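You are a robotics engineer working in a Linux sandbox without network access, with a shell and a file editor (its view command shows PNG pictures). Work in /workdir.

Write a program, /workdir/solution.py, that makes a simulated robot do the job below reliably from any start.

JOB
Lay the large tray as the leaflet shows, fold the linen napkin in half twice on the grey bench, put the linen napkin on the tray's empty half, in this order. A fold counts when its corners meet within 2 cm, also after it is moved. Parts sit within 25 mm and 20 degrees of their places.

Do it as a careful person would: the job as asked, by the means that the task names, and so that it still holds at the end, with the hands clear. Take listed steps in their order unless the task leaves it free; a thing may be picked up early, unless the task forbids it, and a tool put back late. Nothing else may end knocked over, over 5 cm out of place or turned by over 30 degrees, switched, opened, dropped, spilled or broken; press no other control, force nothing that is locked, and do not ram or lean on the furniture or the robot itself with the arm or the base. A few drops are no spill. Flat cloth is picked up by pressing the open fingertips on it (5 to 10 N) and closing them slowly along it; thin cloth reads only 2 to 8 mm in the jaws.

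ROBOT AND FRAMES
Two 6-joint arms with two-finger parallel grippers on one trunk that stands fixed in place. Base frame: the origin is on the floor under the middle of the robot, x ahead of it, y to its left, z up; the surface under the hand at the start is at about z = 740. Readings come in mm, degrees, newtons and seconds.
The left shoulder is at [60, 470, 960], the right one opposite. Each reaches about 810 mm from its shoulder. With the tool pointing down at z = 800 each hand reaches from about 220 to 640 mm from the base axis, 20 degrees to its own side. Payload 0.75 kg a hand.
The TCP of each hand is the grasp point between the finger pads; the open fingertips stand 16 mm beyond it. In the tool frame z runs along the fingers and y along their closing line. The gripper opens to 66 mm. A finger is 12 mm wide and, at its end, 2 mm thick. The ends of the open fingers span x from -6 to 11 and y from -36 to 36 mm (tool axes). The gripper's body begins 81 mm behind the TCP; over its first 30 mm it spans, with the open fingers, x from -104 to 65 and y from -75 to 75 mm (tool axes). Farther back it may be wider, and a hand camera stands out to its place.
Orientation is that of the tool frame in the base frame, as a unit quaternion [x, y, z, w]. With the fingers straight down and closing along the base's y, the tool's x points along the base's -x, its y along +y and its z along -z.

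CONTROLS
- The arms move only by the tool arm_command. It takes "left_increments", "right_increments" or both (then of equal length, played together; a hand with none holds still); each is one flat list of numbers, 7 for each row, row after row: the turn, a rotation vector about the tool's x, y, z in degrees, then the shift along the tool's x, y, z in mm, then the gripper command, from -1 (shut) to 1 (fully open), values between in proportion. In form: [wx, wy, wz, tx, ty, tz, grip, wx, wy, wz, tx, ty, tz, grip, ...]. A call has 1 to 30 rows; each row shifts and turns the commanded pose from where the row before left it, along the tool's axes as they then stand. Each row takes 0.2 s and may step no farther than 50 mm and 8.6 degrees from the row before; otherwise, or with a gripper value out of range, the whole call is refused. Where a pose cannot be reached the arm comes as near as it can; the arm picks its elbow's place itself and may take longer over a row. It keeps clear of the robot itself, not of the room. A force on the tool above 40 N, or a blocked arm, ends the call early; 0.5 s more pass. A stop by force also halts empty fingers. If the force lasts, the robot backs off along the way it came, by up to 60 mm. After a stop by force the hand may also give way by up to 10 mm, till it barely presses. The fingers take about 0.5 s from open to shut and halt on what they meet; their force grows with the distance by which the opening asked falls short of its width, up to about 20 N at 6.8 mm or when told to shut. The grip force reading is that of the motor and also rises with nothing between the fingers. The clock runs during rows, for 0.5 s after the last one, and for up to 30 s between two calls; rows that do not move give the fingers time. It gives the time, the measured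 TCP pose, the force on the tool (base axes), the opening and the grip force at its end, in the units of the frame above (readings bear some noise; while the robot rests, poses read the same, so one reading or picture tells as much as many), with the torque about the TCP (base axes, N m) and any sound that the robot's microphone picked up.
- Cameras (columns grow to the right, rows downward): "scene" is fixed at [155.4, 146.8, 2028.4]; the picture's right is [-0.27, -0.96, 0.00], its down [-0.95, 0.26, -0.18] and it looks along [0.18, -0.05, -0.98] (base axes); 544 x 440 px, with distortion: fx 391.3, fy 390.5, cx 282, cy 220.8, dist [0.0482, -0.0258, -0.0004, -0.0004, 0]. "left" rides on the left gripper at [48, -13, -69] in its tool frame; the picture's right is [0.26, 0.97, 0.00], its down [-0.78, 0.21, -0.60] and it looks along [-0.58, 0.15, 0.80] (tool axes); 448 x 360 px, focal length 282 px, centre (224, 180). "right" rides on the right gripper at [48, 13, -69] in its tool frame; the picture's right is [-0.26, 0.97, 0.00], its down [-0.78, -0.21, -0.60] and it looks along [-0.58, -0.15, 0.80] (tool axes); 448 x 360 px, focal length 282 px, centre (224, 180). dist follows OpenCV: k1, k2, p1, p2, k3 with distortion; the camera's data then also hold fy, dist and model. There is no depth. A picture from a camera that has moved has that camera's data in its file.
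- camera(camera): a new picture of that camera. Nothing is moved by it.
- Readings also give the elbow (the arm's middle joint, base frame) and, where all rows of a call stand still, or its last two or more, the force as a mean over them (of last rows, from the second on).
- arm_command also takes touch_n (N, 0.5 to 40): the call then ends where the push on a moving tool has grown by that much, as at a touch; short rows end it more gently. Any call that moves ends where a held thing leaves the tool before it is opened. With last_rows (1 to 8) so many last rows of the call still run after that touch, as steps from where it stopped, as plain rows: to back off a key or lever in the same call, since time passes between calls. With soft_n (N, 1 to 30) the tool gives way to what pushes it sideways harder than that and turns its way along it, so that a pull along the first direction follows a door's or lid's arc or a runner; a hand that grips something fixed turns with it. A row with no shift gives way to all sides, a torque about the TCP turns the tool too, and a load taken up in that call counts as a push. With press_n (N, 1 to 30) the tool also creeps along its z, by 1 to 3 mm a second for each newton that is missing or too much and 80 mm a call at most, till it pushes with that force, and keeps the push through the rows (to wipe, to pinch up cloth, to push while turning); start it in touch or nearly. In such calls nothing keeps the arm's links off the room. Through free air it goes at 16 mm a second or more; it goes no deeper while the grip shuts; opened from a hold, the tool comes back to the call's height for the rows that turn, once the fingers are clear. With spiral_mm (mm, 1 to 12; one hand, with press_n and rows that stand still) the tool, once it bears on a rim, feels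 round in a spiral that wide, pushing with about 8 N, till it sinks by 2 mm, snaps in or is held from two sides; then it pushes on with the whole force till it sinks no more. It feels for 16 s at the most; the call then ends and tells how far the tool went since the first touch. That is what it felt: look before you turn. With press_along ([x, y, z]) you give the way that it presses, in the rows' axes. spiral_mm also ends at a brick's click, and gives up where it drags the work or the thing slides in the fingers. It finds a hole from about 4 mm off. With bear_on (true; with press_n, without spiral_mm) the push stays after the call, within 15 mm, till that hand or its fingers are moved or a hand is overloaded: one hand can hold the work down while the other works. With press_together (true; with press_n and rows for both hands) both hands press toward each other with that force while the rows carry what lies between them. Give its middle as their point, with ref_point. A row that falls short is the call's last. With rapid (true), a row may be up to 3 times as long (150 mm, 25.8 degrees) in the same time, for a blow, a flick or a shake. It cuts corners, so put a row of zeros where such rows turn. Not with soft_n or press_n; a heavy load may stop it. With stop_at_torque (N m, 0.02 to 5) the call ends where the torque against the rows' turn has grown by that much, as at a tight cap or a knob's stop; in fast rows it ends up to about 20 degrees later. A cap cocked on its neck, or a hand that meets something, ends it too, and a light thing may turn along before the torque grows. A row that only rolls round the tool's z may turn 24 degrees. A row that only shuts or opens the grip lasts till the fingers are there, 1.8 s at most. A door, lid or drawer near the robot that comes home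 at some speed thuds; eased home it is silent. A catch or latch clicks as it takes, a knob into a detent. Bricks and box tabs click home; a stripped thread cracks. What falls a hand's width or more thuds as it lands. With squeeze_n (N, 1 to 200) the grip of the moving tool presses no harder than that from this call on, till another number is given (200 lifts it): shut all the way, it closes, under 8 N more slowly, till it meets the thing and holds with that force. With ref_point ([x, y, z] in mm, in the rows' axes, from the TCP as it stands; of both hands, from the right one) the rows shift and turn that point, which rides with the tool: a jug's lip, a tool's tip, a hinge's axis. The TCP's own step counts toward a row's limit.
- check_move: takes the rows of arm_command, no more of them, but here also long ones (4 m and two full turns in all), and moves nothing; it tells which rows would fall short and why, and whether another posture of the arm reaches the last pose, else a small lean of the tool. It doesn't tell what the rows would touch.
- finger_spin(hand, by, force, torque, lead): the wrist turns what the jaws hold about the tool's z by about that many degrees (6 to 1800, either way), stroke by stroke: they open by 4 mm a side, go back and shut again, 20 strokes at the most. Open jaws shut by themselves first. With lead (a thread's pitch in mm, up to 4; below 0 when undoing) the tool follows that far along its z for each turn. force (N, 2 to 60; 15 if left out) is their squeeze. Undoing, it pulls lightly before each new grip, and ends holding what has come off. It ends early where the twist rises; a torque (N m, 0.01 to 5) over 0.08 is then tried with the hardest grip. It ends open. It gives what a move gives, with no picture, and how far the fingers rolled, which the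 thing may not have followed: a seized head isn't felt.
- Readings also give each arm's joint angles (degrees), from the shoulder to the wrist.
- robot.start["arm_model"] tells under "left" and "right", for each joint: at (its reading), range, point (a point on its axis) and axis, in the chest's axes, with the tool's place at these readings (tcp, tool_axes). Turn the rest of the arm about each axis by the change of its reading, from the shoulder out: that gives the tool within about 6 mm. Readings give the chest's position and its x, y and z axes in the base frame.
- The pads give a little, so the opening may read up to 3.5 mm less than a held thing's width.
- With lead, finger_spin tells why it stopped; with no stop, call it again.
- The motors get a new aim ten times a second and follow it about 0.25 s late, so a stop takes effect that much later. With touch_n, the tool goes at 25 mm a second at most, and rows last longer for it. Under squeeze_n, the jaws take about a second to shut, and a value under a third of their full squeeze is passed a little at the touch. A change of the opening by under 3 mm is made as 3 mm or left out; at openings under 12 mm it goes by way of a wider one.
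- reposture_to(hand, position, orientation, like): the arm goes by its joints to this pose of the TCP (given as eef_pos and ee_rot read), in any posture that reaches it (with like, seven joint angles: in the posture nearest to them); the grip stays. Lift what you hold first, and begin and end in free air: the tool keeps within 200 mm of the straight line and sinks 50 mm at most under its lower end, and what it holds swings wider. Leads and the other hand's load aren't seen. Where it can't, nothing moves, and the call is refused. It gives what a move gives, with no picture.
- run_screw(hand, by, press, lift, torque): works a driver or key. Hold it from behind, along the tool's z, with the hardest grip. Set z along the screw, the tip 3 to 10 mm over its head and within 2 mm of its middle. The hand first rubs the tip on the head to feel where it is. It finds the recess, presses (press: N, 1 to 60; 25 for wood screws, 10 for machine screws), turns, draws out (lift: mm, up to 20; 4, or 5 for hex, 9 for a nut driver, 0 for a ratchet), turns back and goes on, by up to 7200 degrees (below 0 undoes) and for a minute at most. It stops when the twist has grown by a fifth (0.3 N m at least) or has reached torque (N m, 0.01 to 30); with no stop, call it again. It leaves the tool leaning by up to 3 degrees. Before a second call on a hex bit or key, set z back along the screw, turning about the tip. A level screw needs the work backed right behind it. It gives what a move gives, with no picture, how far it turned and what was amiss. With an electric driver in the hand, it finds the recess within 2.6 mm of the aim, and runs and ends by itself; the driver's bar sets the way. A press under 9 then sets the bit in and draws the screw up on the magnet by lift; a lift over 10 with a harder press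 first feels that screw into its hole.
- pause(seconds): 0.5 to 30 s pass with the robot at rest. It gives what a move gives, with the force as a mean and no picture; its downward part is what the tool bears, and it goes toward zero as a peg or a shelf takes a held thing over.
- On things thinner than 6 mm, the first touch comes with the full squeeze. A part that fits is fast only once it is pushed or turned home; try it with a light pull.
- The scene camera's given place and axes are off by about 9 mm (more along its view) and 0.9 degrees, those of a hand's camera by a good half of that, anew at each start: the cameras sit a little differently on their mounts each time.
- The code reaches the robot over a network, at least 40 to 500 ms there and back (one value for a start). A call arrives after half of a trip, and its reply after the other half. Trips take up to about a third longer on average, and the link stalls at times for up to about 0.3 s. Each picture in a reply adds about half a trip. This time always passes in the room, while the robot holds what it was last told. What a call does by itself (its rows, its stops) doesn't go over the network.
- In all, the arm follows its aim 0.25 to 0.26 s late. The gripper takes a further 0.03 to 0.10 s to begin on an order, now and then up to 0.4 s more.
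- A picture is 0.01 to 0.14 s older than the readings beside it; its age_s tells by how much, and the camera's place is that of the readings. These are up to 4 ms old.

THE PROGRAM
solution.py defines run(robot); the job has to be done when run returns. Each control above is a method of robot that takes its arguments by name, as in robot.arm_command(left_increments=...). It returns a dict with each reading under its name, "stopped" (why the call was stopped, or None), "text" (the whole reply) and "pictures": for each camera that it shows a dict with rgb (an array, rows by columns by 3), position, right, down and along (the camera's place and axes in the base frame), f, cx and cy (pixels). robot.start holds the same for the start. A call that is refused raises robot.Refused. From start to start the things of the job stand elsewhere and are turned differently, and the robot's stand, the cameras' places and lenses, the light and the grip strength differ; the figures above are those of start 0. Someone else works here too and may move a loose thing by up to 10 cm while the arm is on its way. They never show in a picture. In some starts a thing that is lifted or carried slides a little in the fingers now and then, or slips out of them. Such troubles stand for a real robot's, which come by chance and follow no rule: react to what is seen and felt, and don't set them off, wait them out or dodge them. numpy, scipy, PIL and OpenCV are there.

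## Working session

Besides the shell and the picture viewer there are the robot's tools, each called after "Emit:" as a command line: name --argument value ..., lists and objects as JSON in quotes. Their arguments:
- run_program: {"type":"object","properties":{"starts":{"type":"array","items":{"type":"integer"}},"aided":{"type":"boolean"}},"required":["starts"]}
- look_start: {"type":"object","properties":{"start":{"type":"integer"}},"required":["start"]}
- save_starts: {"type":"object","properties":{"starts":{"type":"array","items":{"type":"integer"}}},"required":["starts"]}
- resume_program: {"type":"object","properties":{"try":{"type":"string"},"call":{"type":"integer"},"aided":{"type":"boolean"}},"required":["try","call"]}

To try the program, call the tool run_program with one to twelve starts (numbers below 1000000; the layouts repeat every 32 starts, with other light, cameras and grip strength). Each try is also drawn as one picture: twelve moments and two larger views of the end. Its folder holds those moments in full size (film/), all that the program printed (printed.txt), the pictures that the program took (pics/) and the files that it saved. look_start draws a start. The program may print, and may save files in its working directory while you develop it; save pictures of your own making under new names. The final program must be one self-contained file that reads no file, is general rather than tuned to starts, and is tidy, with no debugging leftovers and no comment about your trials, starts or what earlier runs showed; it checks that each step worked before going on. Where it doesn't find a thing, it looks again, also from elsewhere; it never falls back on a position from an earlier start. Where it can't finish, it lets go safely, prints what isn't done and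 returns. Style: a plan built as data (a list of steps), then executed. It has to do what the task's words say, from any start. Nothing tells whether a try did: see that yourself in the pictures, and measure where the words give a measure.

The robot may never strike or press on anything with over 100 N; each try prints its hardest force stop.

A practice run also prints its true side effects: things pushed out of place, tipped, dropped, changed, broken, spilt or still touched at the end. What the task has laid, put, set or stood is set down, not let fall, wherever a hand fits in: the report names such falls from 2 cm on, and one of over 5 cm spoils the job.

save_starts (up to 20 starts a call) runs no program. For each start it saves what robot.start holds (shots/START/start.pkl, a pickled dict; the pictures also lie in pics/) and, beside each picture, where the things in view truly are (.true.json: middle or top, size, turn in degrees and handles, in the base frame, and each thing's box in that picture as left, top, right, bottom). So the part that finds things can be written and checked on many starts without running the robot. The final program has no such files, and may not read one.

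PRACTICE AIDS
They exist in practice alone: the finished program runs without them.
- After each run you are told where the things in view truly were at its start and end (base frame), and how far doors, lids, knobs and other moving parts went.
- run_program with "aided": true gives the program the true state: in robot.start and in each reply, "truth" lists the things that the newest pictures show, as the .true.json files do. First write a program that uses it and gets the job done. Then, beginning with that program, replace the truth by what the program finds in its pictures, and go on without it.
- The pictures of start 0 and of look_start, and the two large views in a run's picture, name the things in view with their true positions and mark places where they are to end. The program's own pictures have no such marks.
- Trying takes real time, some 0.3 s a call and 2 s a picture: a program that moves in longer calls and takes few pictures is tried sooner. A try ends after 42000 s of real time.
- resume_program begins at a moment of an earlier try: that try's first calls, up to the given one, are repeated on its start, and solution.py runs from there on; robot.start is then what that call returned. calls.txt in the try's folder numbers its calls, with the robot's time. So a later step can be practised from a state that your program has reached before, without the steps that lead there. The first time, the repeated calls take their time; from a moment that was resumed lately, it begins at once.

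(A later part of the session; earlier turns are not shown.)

```bash
cd /workdir && ls && wc -l src/*.py && cat mk.sh && cat exp.py && cat src/a_base.py
```

```text
an1.py
an10.py
an11.py
an12.py
an13.py
an14.py
an15.py
an16.py
an17.py
an18.py
an19.py
an2.py
an3.py
an4.py
an5.py
an6.py
an7.py
an8.py
an9.py
cache.py
cal.json
cam.py
crop.py
dry.py
dv.py
exp.py
exp16.py
exp22.py
exp23.py
exp24.py
exp26.py
exp27.py
exp28.py
fake.py
fk.py
lay.py
lib0.py
lib1.py
lib2.py
lib2_old.py
mk.sh
nt.sh
pics
pre.py
res.sh
runs
sheet.py
shots
solution.py
src
src_027
src_028
src_tmp_before_rewrite
start0
sw.py
t1.py
t10.py
t11.py
t12.py
t13.py
t14.py
t15.py
t16.py
t17.py
t18.py
t19.py
t2.py
t20.py
t3.py
t4.py
t5.py
t6.py
t7.py
t8.py
t9.py
tmp
vw.py
  365 src/a_base.py
  103 src/b_see.py
  219 src/c_things.py
  205 src/d_table.py
  124 src/e_dishes.py
  237 src/f_cloth.py
   67 src/f_zdev.py
   91 src/g_plan.py
 1411 total
#!/bin/bash
# mk.sh [exp.py]  -> solution.py with logging;  mk.sh final -> tidy file
cd /workdir
if [ "$1" = final ]; then cat $(ls src/*.py | grep -v zdev) | grep -v '# dev$' > solution.py
else cat src/*.py ${1:-/dev/null} > solution.py; fi
python3 -c "import ast;ast.parse(open('solution.py').read())"
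def vary(k): VARIANT['arrivals'] = [(-45,), (-135,)][k % 2]
import copy

import cv2
import numpy as np
from scipy import ndimage
from scipy.optimize import least_squares
from scipy.spatial.distance import pdist
from scipy.spatial.transform import Rotation

X, Y, Z = np.eye(3)
BENCH_Z = 740.0
NAPKIN_SIDE = 280.0
TIP = 16.0
FRICTION = np.array([0.15, 0.9, 0.42, 0.15, 0.2, 0.12])
STIFFNESS = np.array([2.5, 3.4, 4.8, 2.0, 3.0, 2.0])
ENOUGH = 9.0


class Trouble(Exception):
    """A step cannot go on as planned."""


def vec(*values):
    return np.array(values, float)


def unit(v):
    return v / np.linalg.norm(v, axis=-1, keepdims=True)


def spin(axis, degrees):
    """Rotation matrices about a unit axis; both may be arrays."""
    cross = np.cross(np.eye(3), axis[..., None, :])
    angle = np.radians(degrees)[..., None, None]
    return np.eye(3) + np.sin(angle) * cross + (1 - np.cos(angle)) * (cross @ cross)


def turn(rotation_vector):
    return Rotation.from_rotvec(np.radians(rotation_vector)).as_matrix()


def turn_of(matrix):
    return np.degrees(Rotation.from_matrix(matrix).as_rotvec())


def heading(v):
    return np.degrees(np.arctan2(v[..., 1], v[..., 0]))


def polar(degrees):
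    a = np.radians(degrees)
    return np.stack([np.cos(a), np.sin(a), np.zeros_like(a)], -1)


def wrap(degrees, period=360.0):
    return (degrees + period / 2) % period - period / 2


def at_height(point, z):
    return point * (X + Y) + Z * z


def gap(a, b):
    """Distance as seen from above."""
    return np.linalg.norm((a - b)[..., :2], axis=-1)


def tool(yaw, pitch=0.0, roll=0.0):
    """Fingers down, swung by pitch toward the heading yaw, then rolled about themselves."""
    return spin(Z, yaw) @ spin(Y, 180 - pitch) @ spin(Z, roll)


def combos(*ranges):
    """Every combination of the values, as one flat array for each range."""
    return [v.ravel() for v in np.meshgrid(*[np.array(r, float) for r in ranges], indexing="ij")]


def row_count(start, end, step, swing):
    shift, angle = np.linalg.norm(end[0] - start[0]), np.linalg.norm(turn_of(start[1].T @ end[1]))
    return int(np.ceil(max(shift / step, angle / swing, 1)))


def between(start, end, count):
    """Evenly spaced poses after the start, up to the end."""
    whole = turn_of(start[1].T @ end[1])
    return [(start[0] + (end[0] - start[0]) * t, start[1] @ turn(whole * t)) for t in np.arange(1, count + 1) / count]


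class View:
    """A picture together with its camera's lens and place."""

    def __init__(self, picture):
        self.rgb = np.asarray(picture["rgb"], np.float32)
        self.origin = np.array(picture["position"], float)
        u, _, vt = np.linalg.svd(np.column_stack([picture["right"], picture["down"], picture["along"]]))
        self.axes = u @ vt
        self.lens = np.array([[picture["f"], 0, picture["cx"] - 0.5],
                              [0, picture.get("fy", picture["f"]), picture["cy"] - 0.5], [0, 0, 1.0]])
        self.distortion = np.array(picture.get("dist", np.zeros(5)), float)
        self.colours = colours(self.rgb)

    def placed(self, origin, axes):
        view = copy.copy(self)
        view.origin, view.axes = origin, axes
        return view

    def shifted(self, change):
        return self.placed(self.origin + change[:3], turn(change[3:6]) @ self.axes)

    def project(self, points):
        q = (points - self.origin) @ self.axes
        depth = np.maximum(q[..., 2], 1.0)
        x, y = q[..., 0] / depth, q[..., 1] / depth
        k1, k2, p1, p2, k3 = self.distortion
        r = np.minimum(x * x + y * y, 1.5)
        scale = 1 + r * (k1 + r * (k2 + r * k3))
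        u = x * scale + 2 * p1 * x * y + p2 * (r + 2 * x * x)
        v = y * scale + 2 * p2 * x * y + p1 * (r + 2 * y * y)
        return np.stack([u, v], -1) * self.lens.diagonal()[:2] + self.lens[:2, 2]

    def rays(self, pixels):
        pixels = np.asarray(pixels, float)
        flat = cv2.undistortPoints(pixels.reshape(-1, 1, 2), self.lens, self.distortion).reshape(pixels.shape)
        return np.concatenate([flat, np.ones(pixels.shape[:-1] + (1,))], -1) @ self.axes.T

    def onto(self, pixels, z):
        rays = self.rays(pixels)
        return self.origin + rays * ((z - self.origin[2]) / rays[..., 2:])


def sample(image, pixels):
    """The image's values at the pixels; NaN outside of it."""
    flat = np.clip(pixels, -9999, 9999).astype(np.float32).reshape(-1, 1, 2)
    values = [cv2.remap(image.astype(np.float32), part, None, cv2.INTER_LINEAR, borderValue=(np.nan,) * 3)
              for part in np.array_split(flat, len(flat) // 30000 + 1)]
    return np.concatenate(values).reshape(pixels.shape[:-1] + image.shape[2:])


class Block:
    """An upright box with rounded corners that the hands keep away from."""

    def __init__(self, centre, yaw, size, top, radius=0.0, hollow=False):
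        self.centre, self.axes, self.top, self.radius = centre, spin(Z, yaw), top, radius
        self.half, self.hollow = np.array(size) / 2 - radius, hollow

    def beside(self, points):
        """Distance as seen from above; below 0 inside."""
        dx, dy = points[..., 0] - self.centre[0], points[..., 1] - self.centre[1]
        u, v = (np.abs(dx * self.axes[0, k] + dy * self.axes[1, k]) - self.half[k] for k in (0, 1))
        return np.sqrt(np.maximum(u, 0) ** 2 + np.maximum(v, 0) ** 2) + np.minimum(np.maximum(u, v), 0) - self.radius

    def distance(self, points):
        return np.maximum(self.beside(points), points[..., 2] - self.top)


PLATFORM = Block(vec(-115, 0, 0), 0, (600, 1300), 842)


def hull(position, axes, opening=66.0):
    """Points on the outside of a hand: both fingers first, then the body, the camera and the wrist."""
    fingers = [(x * (1 + back / 50), side * (opening / 2 + 3 + min(back / 2, 40)), TIP - back)
               for back in (0, 20, 45, 70) for x in (-6, 11) for side in (-1, 1)]
    rail = [(x, y, z) for x in (-30, 30) for y in (-75, -40, 0, 40, 75) for z in (-81, -115)]
    cameras = [(x, y, z) for x, front in ((65, -62), (-65, -81), (-104, -81)) for y in (-30, 0, 30) for z in (front, -140)]
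    wrist = [(x, y, -200) for x in (-45, 45) for y in (-45, 45)]
    return position[..., None, :] + np.array(fingers + rail + cameras + wrist) @ np.swapaxes(axes, -1, -2)


def clearance(position, axes, blocks, opening=66.0):
    """How near a hand at these poses comes to the blocks; the fingers may reach the bench and into hollow blocks."""
    points = hull(position, axes, opening)
    middle, lowest = points.mean(-2), points[..., 2].min(-1)
    gaps = np.array(points[..., 16:, 2].min(-1) - BENCH_Z)
    for block in (PLATFORM, *blocks):
        near = (block.beside(middle) < 200) & (lowest < block.top + 40)
        gaps[near] = np.minimum(gaps[near], block.distance(points[near][:, 16 * block.hollow:]).min(-1))
    return gaps


def ease(arm, position, axes, blocks, opening=66.0):
    """How comfortably poses are reached, in degrees of slack or halves of millimetres of spare room."""
    return np.minimum(arm.slack(position, axes), clearance(position, axes, blocks, opening) / 2)


class Arm:
    """One arm: its kinematics, its calibration, what it was told and what it reads."""

    def __init__(self, name, start):
        self.name = name
        self.side = 1.0 if name == "left" else -1.0
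        model = start["arm_model"][name]
        points = np.array(model["point"])
        self.shoulder = points[1] + start["chest position"]
        upper = points[3] - points[1]
        self.upper = np.linalg.norm(upper)
        self.forearm = np.linalg.norm(points[5] - points[3])
        self.hand = np.linalg.norm(model["tcp"] - points[5])
        self.bend = np.degrees(np.arctan2(upper @ np.cross(model["axis"][1], Z), upper[2])) - model["at"][1]
        self.limits = np.delete(model["range"], 2, axis=0)
        self.errors, self.lean, self.push = np.zeros(12), np.zeros(6), 0.0
        self.read(start)
        self.aim, self.grip = self.reading, 1.0
        camera = View(start["pictures"][name])
        self.mount = self.reading[1].T @ (camera.origin - self.reading[0]), self.reading[1].T @ camera.axes

    def read(self, reply):
        name = self.name
        self.reading = np.array(reply[name + "_eef_pos"], float), Rotation.from_quat(reply[name + "_ee_rot"]).as_matrix()
        self.angles = np.delete(reply[name + "_joint angles"], 2)
        self.width, self.grip_force = reply[name + "_width"], reply[name + "_finger_force"]
        self.force = np.array(reply.get(name + "_mean force", reply[name + "_contact_force"]))

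    def pose_at(self, q):
        """The tool's position and axes at these joint angles."""
        q = np.moveaxis(q, -1, 0)
        swing = spin(Z, -self.side * q[0])
        upper, forearm = swing @ spin(Y, q[1] + self.bend), swing @ spin(Y, q[1] + q[2])
        axes = forearm @ spin(Z, -self.side * q[3]) @ spin(Y, q[4]) @ spin(Z, -self.side * q[5])
        return self.shoulder + upper[..., 2] * self.upper + forearm[..., 2] * self.forearm + axes[..., 2] * self.hand, axes

    def joints(self, position, axes):
        """Joint angles for tool poses; too far away, those of the arm stretched out toward them."""
        wrist = position - self.hand * axes[..., 2] - self.shoulder
        span, swing = np.linalg.norm(wrist, axis=-1), heading(wrist)
        lean = np.degrees(np.arccos(wrist[..., 2] / span))

        def corner(near, far):
            return np.degrees(np.arccos(np.clip((near ** 2 + span ** 2 - far ** 2) / (2 * near * span), -1, 1)))
        up, fore = lean - corner(self.upper, self.forearm), lean + corner(self.forearm, self.upper)
        m = np.swapaxes(spin(Z, swing) @ spin(Y, fore), -1, -2) @ axes
        pitch = np.degrees(np.arccos(np.clip(m[..., 2, 2], -1, 1)))
        roll = heading(m[..., 2, :] * vec(-1, 1, 0))
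        return np.stack([-self.side * swing, up - self.bend, fore - up + self.bend,
                         -self.side * heading(m[..., 2]), pitch, -self.side * roll], -1)

    def slack(self, position, axes):
        """Degrees left to the nearest joint limit or singular posture at these poses; below 0 out of reach."""
        q = self.joints(position, axes) - self.errors[:6]
        singular = np.stack([(q[..., 2] - self.bend - 12) / 2, q[..., 4] - 8, 120 - abs(q[..., 3])], -1)
        return np.concatenate([q - self.limits[:, 0], self.limits[:, 1] - q, singular], -1).min(-1)

    def corrected(self, pose, q, offsets):
        """The pose to which the joint offsets move a pose that is read at the angles q."""
        p0, axes0 = self.pose_at(q)
        p1, axes1 = self.pose_at(q + offsets)
        return pose[0] + p1 - p0, axes1 @ axes0.T @ pose[1]

    @property
    def pose(self):
        """Where the tool really is."""
        return self.corrected(self.reading, self.angles, self.errors[:6])

    def aim_for(self, q):
        """The aim that brings the joints to rest at the readings q, against their friction, pushing down as set."""
        levers = (self.pose_at(q)[0] - self.pose_at(q + np.eye(6))[0])[:, 2] / np.radians(1000)
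        return self.pose_at(q + self.lean * FRICTION + self.push * levers / STIFFNESS)

    def aims_along(self, poses):
        """The present aim, then those that take the tool through the poses."""
        aims, before = [self.aim], self.joints(*self.reading)
        for pose in poses:
            q = self.joints(*pose) - self.errors[:6]
            self.lean = np.clip(self.lean + wrap(q - before) / 0.15, -1, 1)
            aims.append(self.aim_for(q))
            before = q
        return aims

    def settle(self):
        """Reckons the present aim from where the arm has come to rest."""
        self.aim = self.aim_for(self.joints(*self.reading))

    def mounted(self, view, errors):
        """The view of the hand's camera in the tool frame."""
        return view.placed(self.mount[0] + errors[6:9], turn(errors[9:12]) @ self.mount[1])

    def calibrated(self, view, q, errors):
        """The view of the hand's camera, put where it really was."""
        axes = view.axes @ self.mount[1].T
        position, axes = self.corrected((view.origin - axes @ self.mount[0], axes), q, errors[:6])
        view = self.mounted(view, errors)
        return view.placed(position + axes @ view.origin, axes @ view.axes)


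class Rig:
    """Both arms and the cameras, driven in calibrated base coordinates."""

    def __init__(self, robot):
        self.robot = robot
        self.left, self.right = Arm("left", robot.start), Arm("right", robot.start)
        self.arms = self.left, self.right
        self.scene_error = np.zeros(6)
        self.reply = robot.start  # dev

    def other(self, arm):
        return self.left if arm is self.right else self.right

    def send(self, rows, **options):
        """Plays rows of (position, axes, grip) as the arms' aims; returns why it stopped, if it did."""
        for first in range(0, len(next(iter(rows.values()))), 30):
            increments = {}
            for arm, poses in rows.items():
                numbers = []
                for position, axes, grip in poses[first:first + 30]:
                    numbers += [*turn_of(arm.aim[1].T @ axes), *(arm.aim[1].T @ (position - arm.aim[0])), grip]
                    arm.aim, arm.grip = (position, axes), grip
                increments[arm.name + "_increments"] = [float(n) for n in numbers]
            reply = self.robot.arm_command(**increments, **options)
            self.reply = reply  # dev
            for arm in self.arms:
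                arm.read(reply)
            if reply["stopped"]:
                for arm in rows:
                    arm.settle()
                return reply["stopped"]
        return None

    def follow(self, paths, step=30.0, swing=6.0, rest=1, touching=False, **options):
        """Moves the arms together through their lists of (position, axes), at most step mm and swing degrees a row."""
        poses = {arm: [arm.pose] for arm in paths}
        for k in range(len(next(iter(paths.values())))):
            legs = {arm: (poses[arm][-1], path[k]) for arm, path in paths.items()}
            count = max(row_count(*leg, step, swing) for leg in legs.values())
            for arm, leg in legs.items():
                poses[arm] += between(*leg, count)
        aims = {arm: arm.aims_along(poses[arm][1:]) for arm in paths}
        rows = {arm: [] for arm in paths}
        for k in range(1, len(next(iter(aims.values())))):
            count = max(row_count(aims[arm][k - 1], aims[arm][k], 48, 8.3) for arm in paths)
            for arm in paths:
                rows[arm] += [(*pose, arm.grip) for pose in between(aims[arm][k - 1], aims[arm][k], count)]
        stopped = self.send({arm: rows[arm] + rows[arm][-1:] * rest for arm in paths}, **options)
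        if rest and not touching:
            for arm in paths:
                arm.settle()
        return stopped

    def move(self, arm, position, axes=None, **options):
        return self.follow({arm: [(position, arm.pose[1] if axes is None else axes)]}, **options)

    def travel(self, goals, blocks=(), rest=1):
        """Swings the hands through free air to these poses, arching over what is in the way."""
        t = np.linspace(0, 1, 13)[1:, None]
        arches = np.sqrt(4 * t * (1 - t)) * vec(0, -1, 0, 0, 0, 0) * vec(0, 6, 12, 20, 30)[:, None, None]
        paths = {}
        for arm, goal in goals.items():
            start, end = arm.joints(*arm.pose), arm.joints(*goal)
            positions, axes = arm.pose_at(start + (end - start) * t + arches)
            room = np.minimum(clearance(positions, axes, blocks), positions[..., 2] - BENCH_Z - TIP)[:, :-1].min(1)
            best = np.argmax(np.minimum(room, 35) - np.arange(len(room)))
            paths[arm] = list(zip(positions[best], axes[best]))
        return self.follow(paths, step=45.0, swing=8.0, rest=rest)

    def jaws(self, arms, *widths, rest=2, **options):
        """Takes the fingers through these openings in mm, one a row."""
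        grips = [np.clip(width / 33.0 - 1, -1, 1) for width in (*widths, *widths[-1:] * rest)]
        return self.send({arm: [(*arm.aim, grip) for grip in grips] for arm in arms}, **options)

    def picture(self, name):
        return View(self.robot.camera(camera=name)["pictures"][name])

    def look(self, arm=None):
        """A new calibrated view from a hand's camera, or from the scene camera."""
        if arm is None:
            return self.picture("scene").shifted(self.scene_error)
        return arm.calibrated(self.picture(arm.name), arm.angles, arm.errors)
```

```bash
cd /workdir && cat src/b_see.py src/c_things.py
```

```text
def ramp(values, low, high):
    return np.clip((values - low) / (high - low), 0, 1)


def colours(rgb):
    """How grey, green, maroon, wooden and light each pixel is; NaN where the dark robot hides the view."""
    level = np.log(cv2.GaussianBlur(rgb, (0, 0), 0.6) + 4)
    light, tint = level.mean(2), level[..., ::2] - level[..., 1:2]
    plain = (np.linalg.norm(tint, axis=2) < 0.2) & (light > 4.4)
    plain |= not plain.any()
    red, blue = np.moveaxis(tint - np.median(tint[plain], axis=0), 2, 0)
    hidden = ndimage.binary_opening((light < 4.0) & (np.hypot(red, blue) < 0.16), iterations=2)
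    unstriped = cv2.morphologyEx(light, cv2.MORPH_CLOSE, cv2.getStructuringElement(cv2.MORPH_ELLIPSE, (11, 11)))
    maps = {"green": ramp(-red - 0.4 * blue, 0.1, 0.3), "maroon": ramp(red, 0.15, 0.35) * ramp(blue, -0.15, 0),
            "wood": ramp(red - 0.5 * blue, 0.15, 0.35), "light": light * 4,
            "cloth": np.maximum(unstriped, np.percentile(light[plain], 15)) * 4}
    hidden = ndimage.binary_dilation(hidden, iterations=2)
    return {"grey": ramp(light, 4.2, 4.5) * ramp(np.hypot(red, blue), 0.2, 0.1),
            **{name: np.where(hidden, np.nan, values) for name, values in maps.items()}}


def grid(centre, reach, cell, z):
    xs, ys = (np.arange(-(r // cell), r // cell + 1) * cell + c for c, r in zip(centre[:2], np.broadcast_to(reach, 2)))
    return np.stack([*np.meshgrid(xs, ys, indexing="ij"), np.full((len(xs), len(ys)), z)], -1).reshape(-1, 3)


def rectangle(length, width, z=0.0):
    return vec((1, 1, 1), (-1, 1, 1), (-1, -1, 1), (1, -1, 1)) * vec(length / 2, width / 2, z)


def sides(corners, count, face=Z):
    """Points on the sides of a polygon that runs counter-clockwise round its face, and the ways out of it there."""
    ends = np.roll(corners, -1, axis=0)
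    t = (np.arange(count)[:, None] + 0.5) / count
    points = corners[:, None] * (1 - t) + ends[:, None] * t
    return points.reshape(-1, 3), np.repeat(np.cross(unit(ends - corners), face), count, axis=0)


def circle(radius, z):
    out = polar(np.arange(0, 360, 10.0))
    return out * radius + Z * z, out


def contrast(view, colour, insides, outsides):
    """By how much, from -1 to 1, the colour is stronger at the first points than at the second."""
    inside, outside = (sample(view.colours[colour], view.project(points)) for points in (insides, outsides))
    return np.nan_to_num(np.clip(inside - outside, -1, 1))


def fit(view, edges, places, yaws, step, slop):
    """Score, place and heading with which edges, given as (points, ways out, colour, weight), match the view best."""
    def score(places, yaw, depth):
        total = 0
        for points, outs, colour, weight in edges:
            ends = (places[:, None] + (points + outs * shift) @ spin(Z, yaw).T for shift in (-depth, depth))
            total += weight * contrast(view, colour, *ends).mean(1)
        return total / sum(abs(edge[3]) for edge in edges)

    def best(places, yaws, depth):
        scores = np.array([score(places, yaw, depth) for yaw in yaws])
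        yaw, place = np.unravel_index(scores.argmax(), scores.shape)
        return scores.max(), places[place], yaws[yaw]

    places = places[np.isfinite(sample(view.rgb, view.project(places))[:, 0])]
    if not len(places):
        return 0.0, None, None
    _, place, yaw = best(places, yaws, step)
    pixel, turns = np.linalg.norm(place - view.origin) / view.lens[0, 0], np.ptp(yaws[:2]) * vec(0, -1, 1, -2, 2)
    for scale in 0.5 ** np.arange(1, 5):
        _, place, yaw = best(grid(place, 2.1 * step * scale, step * scale, place[2]),
                             np.unique(yaw + turns * scale), max(step * scale, 0.8 * pixel, slop / 2))
    return score(place[None], yaw, max(slop, 1.5 * pixel))[0], place, yaw


class Trace:
    """Where, within reach pixels of an outline, the brightness falls most steeply from its left to its right."""

    def __init__(self, view, brightness, points, tangents, reach):
        pixels = view.project(points)
        ahead = unit(view.project(points + tangents) - pixels + 1e-9)
        self.normals = np.stack([-ahead[:, 1], ahead[:, 0]], 1)
        offsets = np.arange(-reach - 1, reach + 1.01, 0.25)
        profile = sample(brightness, pixels[:, None] + offsets[:, None] * self.normals[:, None])
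        fall = np.nan_to_num((profile[:, :-8] - profile[:, 8:]) / np.nan_to_num(profile).max(1, keepdims=True).clip(1))
        peak = fall.argmax(1)
        self.pixels = pixels + offsets[4:-4][peak, None] * self.normals
        self.good = (fall.max(1) > 0.065) & (peak > 0) & (peak < fall.shape[1] - 1)

    def misfit(self, view, points):
        return ((view.project(points) - self.pixels) * self.normals).sum(1)[self.good]


def register(view, brightness, points, tangents, reach):
    """The view, shifted till an outline that is up to reach mm off lies on its edges, and the trace of those."""
    change, reach = np.zeros(6), reach * view.lens[0, 0] / np.linalg.norm(points.mean(0) - view.origin)
    for pixels in (max(4, reach), max(4, reach / 2), max(3, reach / 4), 2):
        trace = Trace(view.shifted(change), brightness, points, tangents, pixels)
        change = least_squares(lambda x: np.r_[trace.misfit(view.shifted(x), points), x[:3] / 20, x[3:] / 2],
                               change, loss="soft_l1", f_scale=0.4).x
    trace.good[trace.good] = np.abs(trace.misfit(view.shifted(change), points)) < 1.2
    return view.shifted(change), trace


def in_frame(poses, centre, yaw):
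    """Takes poses from the own frame of a thing at this place into the base frame."""
    frame = spin(Z, yaw)
    return centre + (frame @ poses[0][..., None])[..., 0], frame @ poses[1]


def stages(*poses):
    """Joins the hover, near, hold and lifted poses of some holds, which are given by their fingertips."""
    tips, axes = (np.stack(np.broadcast_arrays(*part), 1) for part in zip(*poses))
    return tips - axes[..., 2] * TIP, axes


class Thing:
    """Something on the bench: the middle of its foot and its heading, once it has been seen."""

    centre, yaw, rounding, hollow, symmetry, least = None, 0.0, 0.0, False, 180, 0.4
    distance, pitches, slop, dock = 280, (0, -15, 15), 2.5, 0

    def find(self, view, around, reach):
        """Score, foot and heading of what looks most like the thing within reach of a point."""
        return fit(view, self.edges(), grid(around, reach, self.step, around[2]), np.array(self.yaws, float), self.step, self.slop)

    def see(self, view, around, reach, level):
        """Takes the thing's place from a view, if it shows clearly there; level gives the height that it stands on."""
        score, centre, yaw = self.find(view, at_height(around, level(around)), reach)
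        note("see", self.name, score, centre, yaw)  # dev
        if score < self.least:
            return False
        if level(centre) != centre[2]:
            _, centre, yaw = self.find(view, at_height(centre, level(centre)), 2 * self.step)
        self.centre = centre
        if len(self.yaws) > 1:
            self.yaw += wrap(yaw - self.yaw, self.symmetry)
        return True

    def blocks(self):
        return [Block(self.centre, self.yaw, self.size, self.centre[2] + self.height, self.rounding, self.hollow)]


class Leaflet(Thing):
    name, size, height, step, yaws, least = "leaflet", (195, 420), 265, 16, range(-24, 25, 4), 0.36
    distance, pitches, slop = 520, (25, 10, 35), 14

    def edges(self):
        """A white sheet that leans back and shows six pictures of the tray."""
        face, foot = spin(Y, -63.0), -X * self.size[0] / 2

        def patch(up, left, height, width, count):
            return sides(foot + (rectangle(height, width) + vec(up, left, 0)) @ face.T, count, face[:, 2])
        pictures = [patch(up, left, 56, 112, 2) for up in (62, 185) for left in (-135, 0, 135)]
        return [(*patch(148, 0, 297, 420, 8), "light", 1), (*map(np.concatenate, zip(*pictures)), "wood", 3)]

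    def blocks(self):
        return [Block(self.centre + polar(self.yaw) * 17 * k, self.yaw, (195 - 34 * k, 420), BENCH_Z + 67 * (k + 1)) for k in range(4)]


class Tray(Thing):
    name, size, height, rounding, hollow, floor = "tray", (266, 381), 16, 70, True, 8
    step, yaws, distance = 14, range(-90, 90, 6), 400

    def edges(self):
        quarter = vec((132, 35, 15), (128, 110, 15), (120, 137, 15), (95, 158, 15), (80, 178, 15), (55, 188, 15))
        half = np.r_[quarter, quarter[::-1] * vec(-1, 1, 1)]
        return [(*sides(np.r_[half, half * vec(-1, -1, 1)], 2), "wood", 1)]

    def spot(self, right, back):
        """A point on the tray's floor, given from its middle."""
        return self.centre + spin(Z, self.yaw) @ vec(back, -right, self.floor)


class Saucer(Thing):
    name, size, height, rounding, well = "saucer", (153, 153), 21, 76, 7
    step, yaws, symmetry, least, distance = 10, [0], 30, 0.35, 300
    opening, parting, squeeze, widths, tolerance = 30, 24, 200, (1, 16), 11

    def edges(self):
        return [(*circle(74, 20), "green", 1)]

    def holds(self, laid=False):
        """One finger slides in under the rim; once lifted, the hand swings down so that the saucer hangs level."""
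        around, roll, pitch = combos(range(0, 360, 15), (-90, 90), (50, 42))
        out, axes = polar(around), tool(around + 180, pitch, roll)
        tips = out * 64 + Z * 4.2 + tool(around + 180, pitch + 90)[..., 2] * self.opening / 2
        return stages((tips + out * 50 + Z * 55, axes), (tips + out * 17 + Z, axes), (tips, axes),
                      (tips + Z * 42, tool(around + 180, 64, roll))), (pitch - 50) / 4


class Cup(Thing):
    name, size, height, rounding = "cup", (104, 104), 63, 52
    step, yaws, symmetry, least, pitches = 6, [0], 360, 0.35, (-12, 18, 0)
    opening, parting, squeeze, widths, tolerance = 36, 24, 200, (1, 12), 9

    def edges(self):
        return [(*circle(52, 61), "light", 1), (*circle(52, 61), "green", -1)]

    def see(self, view, *where):
        """The cup counts as seen only with its handle, whose heading is the cup's."""
        if not super().see(view, *where):
            return False
        yaws, bow = np.arange(0, 360.0, 2), np.radians(np.arange(-90, 91, 15))
        ring = np.c_[68 + 13 * np.cos(bow), 0 * bow, 37 + 14 * np.sin(bow)]
        points = [self.centre + ring @ np.swapaxes(spin(Z, yaws + aside), 1, 2) for aside in (0, -16, 16)]
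        scores = sum(contrast(view, "green", points[0], beside).mean(1) for beside in points[1:]) / 2
        scores = ndimage.gaussian_filter1d(scores, 1.5, mode="wrap")
        note("handle", scores.max(), wrap(yaws[scores.argmax()]))  # dev
        if scores.max() > 0.28:
            self.yaw = wrap(yaws[scores.argmax()])
        return scores.max() > 0.28

    def blocks(self):
        return [*super().blocks(), Block(self.centre + polar(self.yaw) * 65, self.yaw, (40, 14), self.centre[2] + 56, 7)]

    def holds(self, laid=False):
        """The wall is pinched just under the rim, away from the handle."""
        around, roll, skew = combos(range(45, 316, 15), (-90, 90), (-36, -18, 0, 18, 36))
        axes = tool(around + 180, 13, roll) @ spin(Y, skew)
        fingers = axes[..., 2]
        tips = polar(around) * 47.5 + Z * 55 + fingers * TIP
        return stages((tips - fingers * 75, axes), (tips - fingers * 32, axes), (tips, axes), (tips + Z * 46, axes)), -np.abs(skew) / 18


class Holder(Thing):
    name, size, height = "sugar holder", (40, 64), 24


class Sachet(Thing):
    """Its heading runs through its face while it stands in the holder, and along its length once it lies."""

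    name, standing = "sugar sachet", True
    step, yaws, least, distance, pitches = 6, range(-90, 90, 12), 0.45, 260, (5, 20, -10)
    opening, parting, squeeze, widths, tolerance, dock = 66, 58, 5, (42, 54), 13, 35

    def __init__(self, holder):
        self.holder = holder

    size = property(lambda self: (6, 50) if self.standing else (72, 50))
    height = property(lambda self: 77 if self.standing else 5)
    hollow = property(lambda self: not self.standing)

    def edges(self):
        if not self.standing:
            return [(*sides(rectangle(*self.size, 3), 8), "maroon", 1)]
        points, outs = sides(vec((0, -25, 24), (0, 25, 24), (0, 25, 77), (0, -25, 77)), 8, X)
        return [(points[12:28], outs[12:28], "maroon", 2), (*sides(rectangle(*self.holder.size, 8), 5), "green", 1)]

    def see(self, view, around, reach, level):
        """It is looked for as it was last known, standing or lying, and then the other way."""
        for _ in range(2):
            if super().see(view, around, reach, level):
                if self.standing:
                    self.holder.centre, self.holder.yaw = self.centre, self.yaw
                return True
            self.standing = not self.standing
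        return False

    def holds(self, laid=False):
        """It is held by its side edges near one end, so that it can swing flat between the fingertips."""
        end, roll, pitch, skew, lean = combos((0, 180), (0, 180), range(5, 56, 10), (0, -10, 10, -20, 20), (25, 35))
        if self.standing and not laid:
            axes = spin(X, skew) @ tool(end, pitch, roll)
            tips, lift = Z * (63 - np.abs(skew[:, None]) * 0.4) + axes[..., 2] * 6, 28
        else:
            axes = tool(end, -lean, roll)
            tips, lift = polar(end) * 19 + Z * 4.5, 45
        fingers = axes[..., 2]
        liking = -np.abs(pitch + lean - 70) / 20 - np.abs(skew) / 5
        return stages((tips - fingers * 75, axes), (tips - fingers * 30, axes), (tips, axes), (tips + Z * lift, axes)), liking


class Napkin(Thing):
    """Its own y points to an open edge; once it is folded twice, its own x points to the second crease."""

    name, height, folds = "napkin", 8, 0
    step, least, slop, distance, pitches = 12, 0.5, 7, 400, (-15, 0, -15)

    size = property(lambda self: ((NAPKIN_SIDE, NAPKIN_SIDE), (NAPKIN_SIDE, 122), (124, 124))[self.folds])
    symmetry = property(lambda self: 180 if self.folds == 1 else 90)
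    yaws = property(lambda self: range(0, self.symmetry, 5))

    def edges(self):
        return [(*sides(rectangle(*self.size, 1), 12), "cloth", 1)]

    def outline(self, centre, yaw):
        """The corners of the napkin's ideal shape at a place."""
        return centre + rectangle(*self.size, 0.5 + self.folds) @ spin(Z, yaw).T

    @staticmethod
    def brightness(view):
        return np.exp(view.colours["cloth"] / 4)

    def see(self, view, *where):
        """Also finds the corners of the four-sided shape that it really has, and the points of its rim."""
        if not super().see(view, *where):
            return False
        corners = ideal = self.outline(self.centre, self.yaw)
        for reach in (14, 7, 4):
            points, outs = sides(corners, 20)
            trace = Trace(view, self.brightness(view), points, np.cross(Z, outs), reach * view.lens[0, 0] / self.distance)
            rim = view.onto(trace.pixels, ideal[0, 2])

            def moved(x):
                return ideal + np.c_[x.reshape(4, 2), np.zeros(4)]

            def misfit(x):
                points, outs = sides(moved(x), 20)
                return np.r_[((points - rim) * outs).sum(1)[trace.good], x / 30, (pdist(moved(x)) - pdist(ideal)) / 12]
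            corners = moved(least_squares(misfit, (corners - ideal)[:, :2].ravel(), loss="soft_l1").x)
        self.corners, self.rim, self.tangents = corners, rim[trace.good], np.cross(Z, outs)[trace.good]
        note("corners", corners[:, :2].round(1).tolist(), trace.good.reshape(4, -1).sum(1))  # dev
        return trace.good.reshape(4, -1).sum(1).min() > 4

    def as_seen(self, view, point):
        """Where a hand that has this view finds a point of the napkin; None if the napkin no longer lies there."""
        shifted, trace = register(view, self.brightness(view), self.rim, self.tangents, 10)
        seen = view.onto(shifted.project(point), point[2])
        note("as seen", seen - point, int(trace.good.sum()), len(self.rim))  # dev
        return seen if trace.good.sum() > 11 and gap(seen, point) < 9 else None
```

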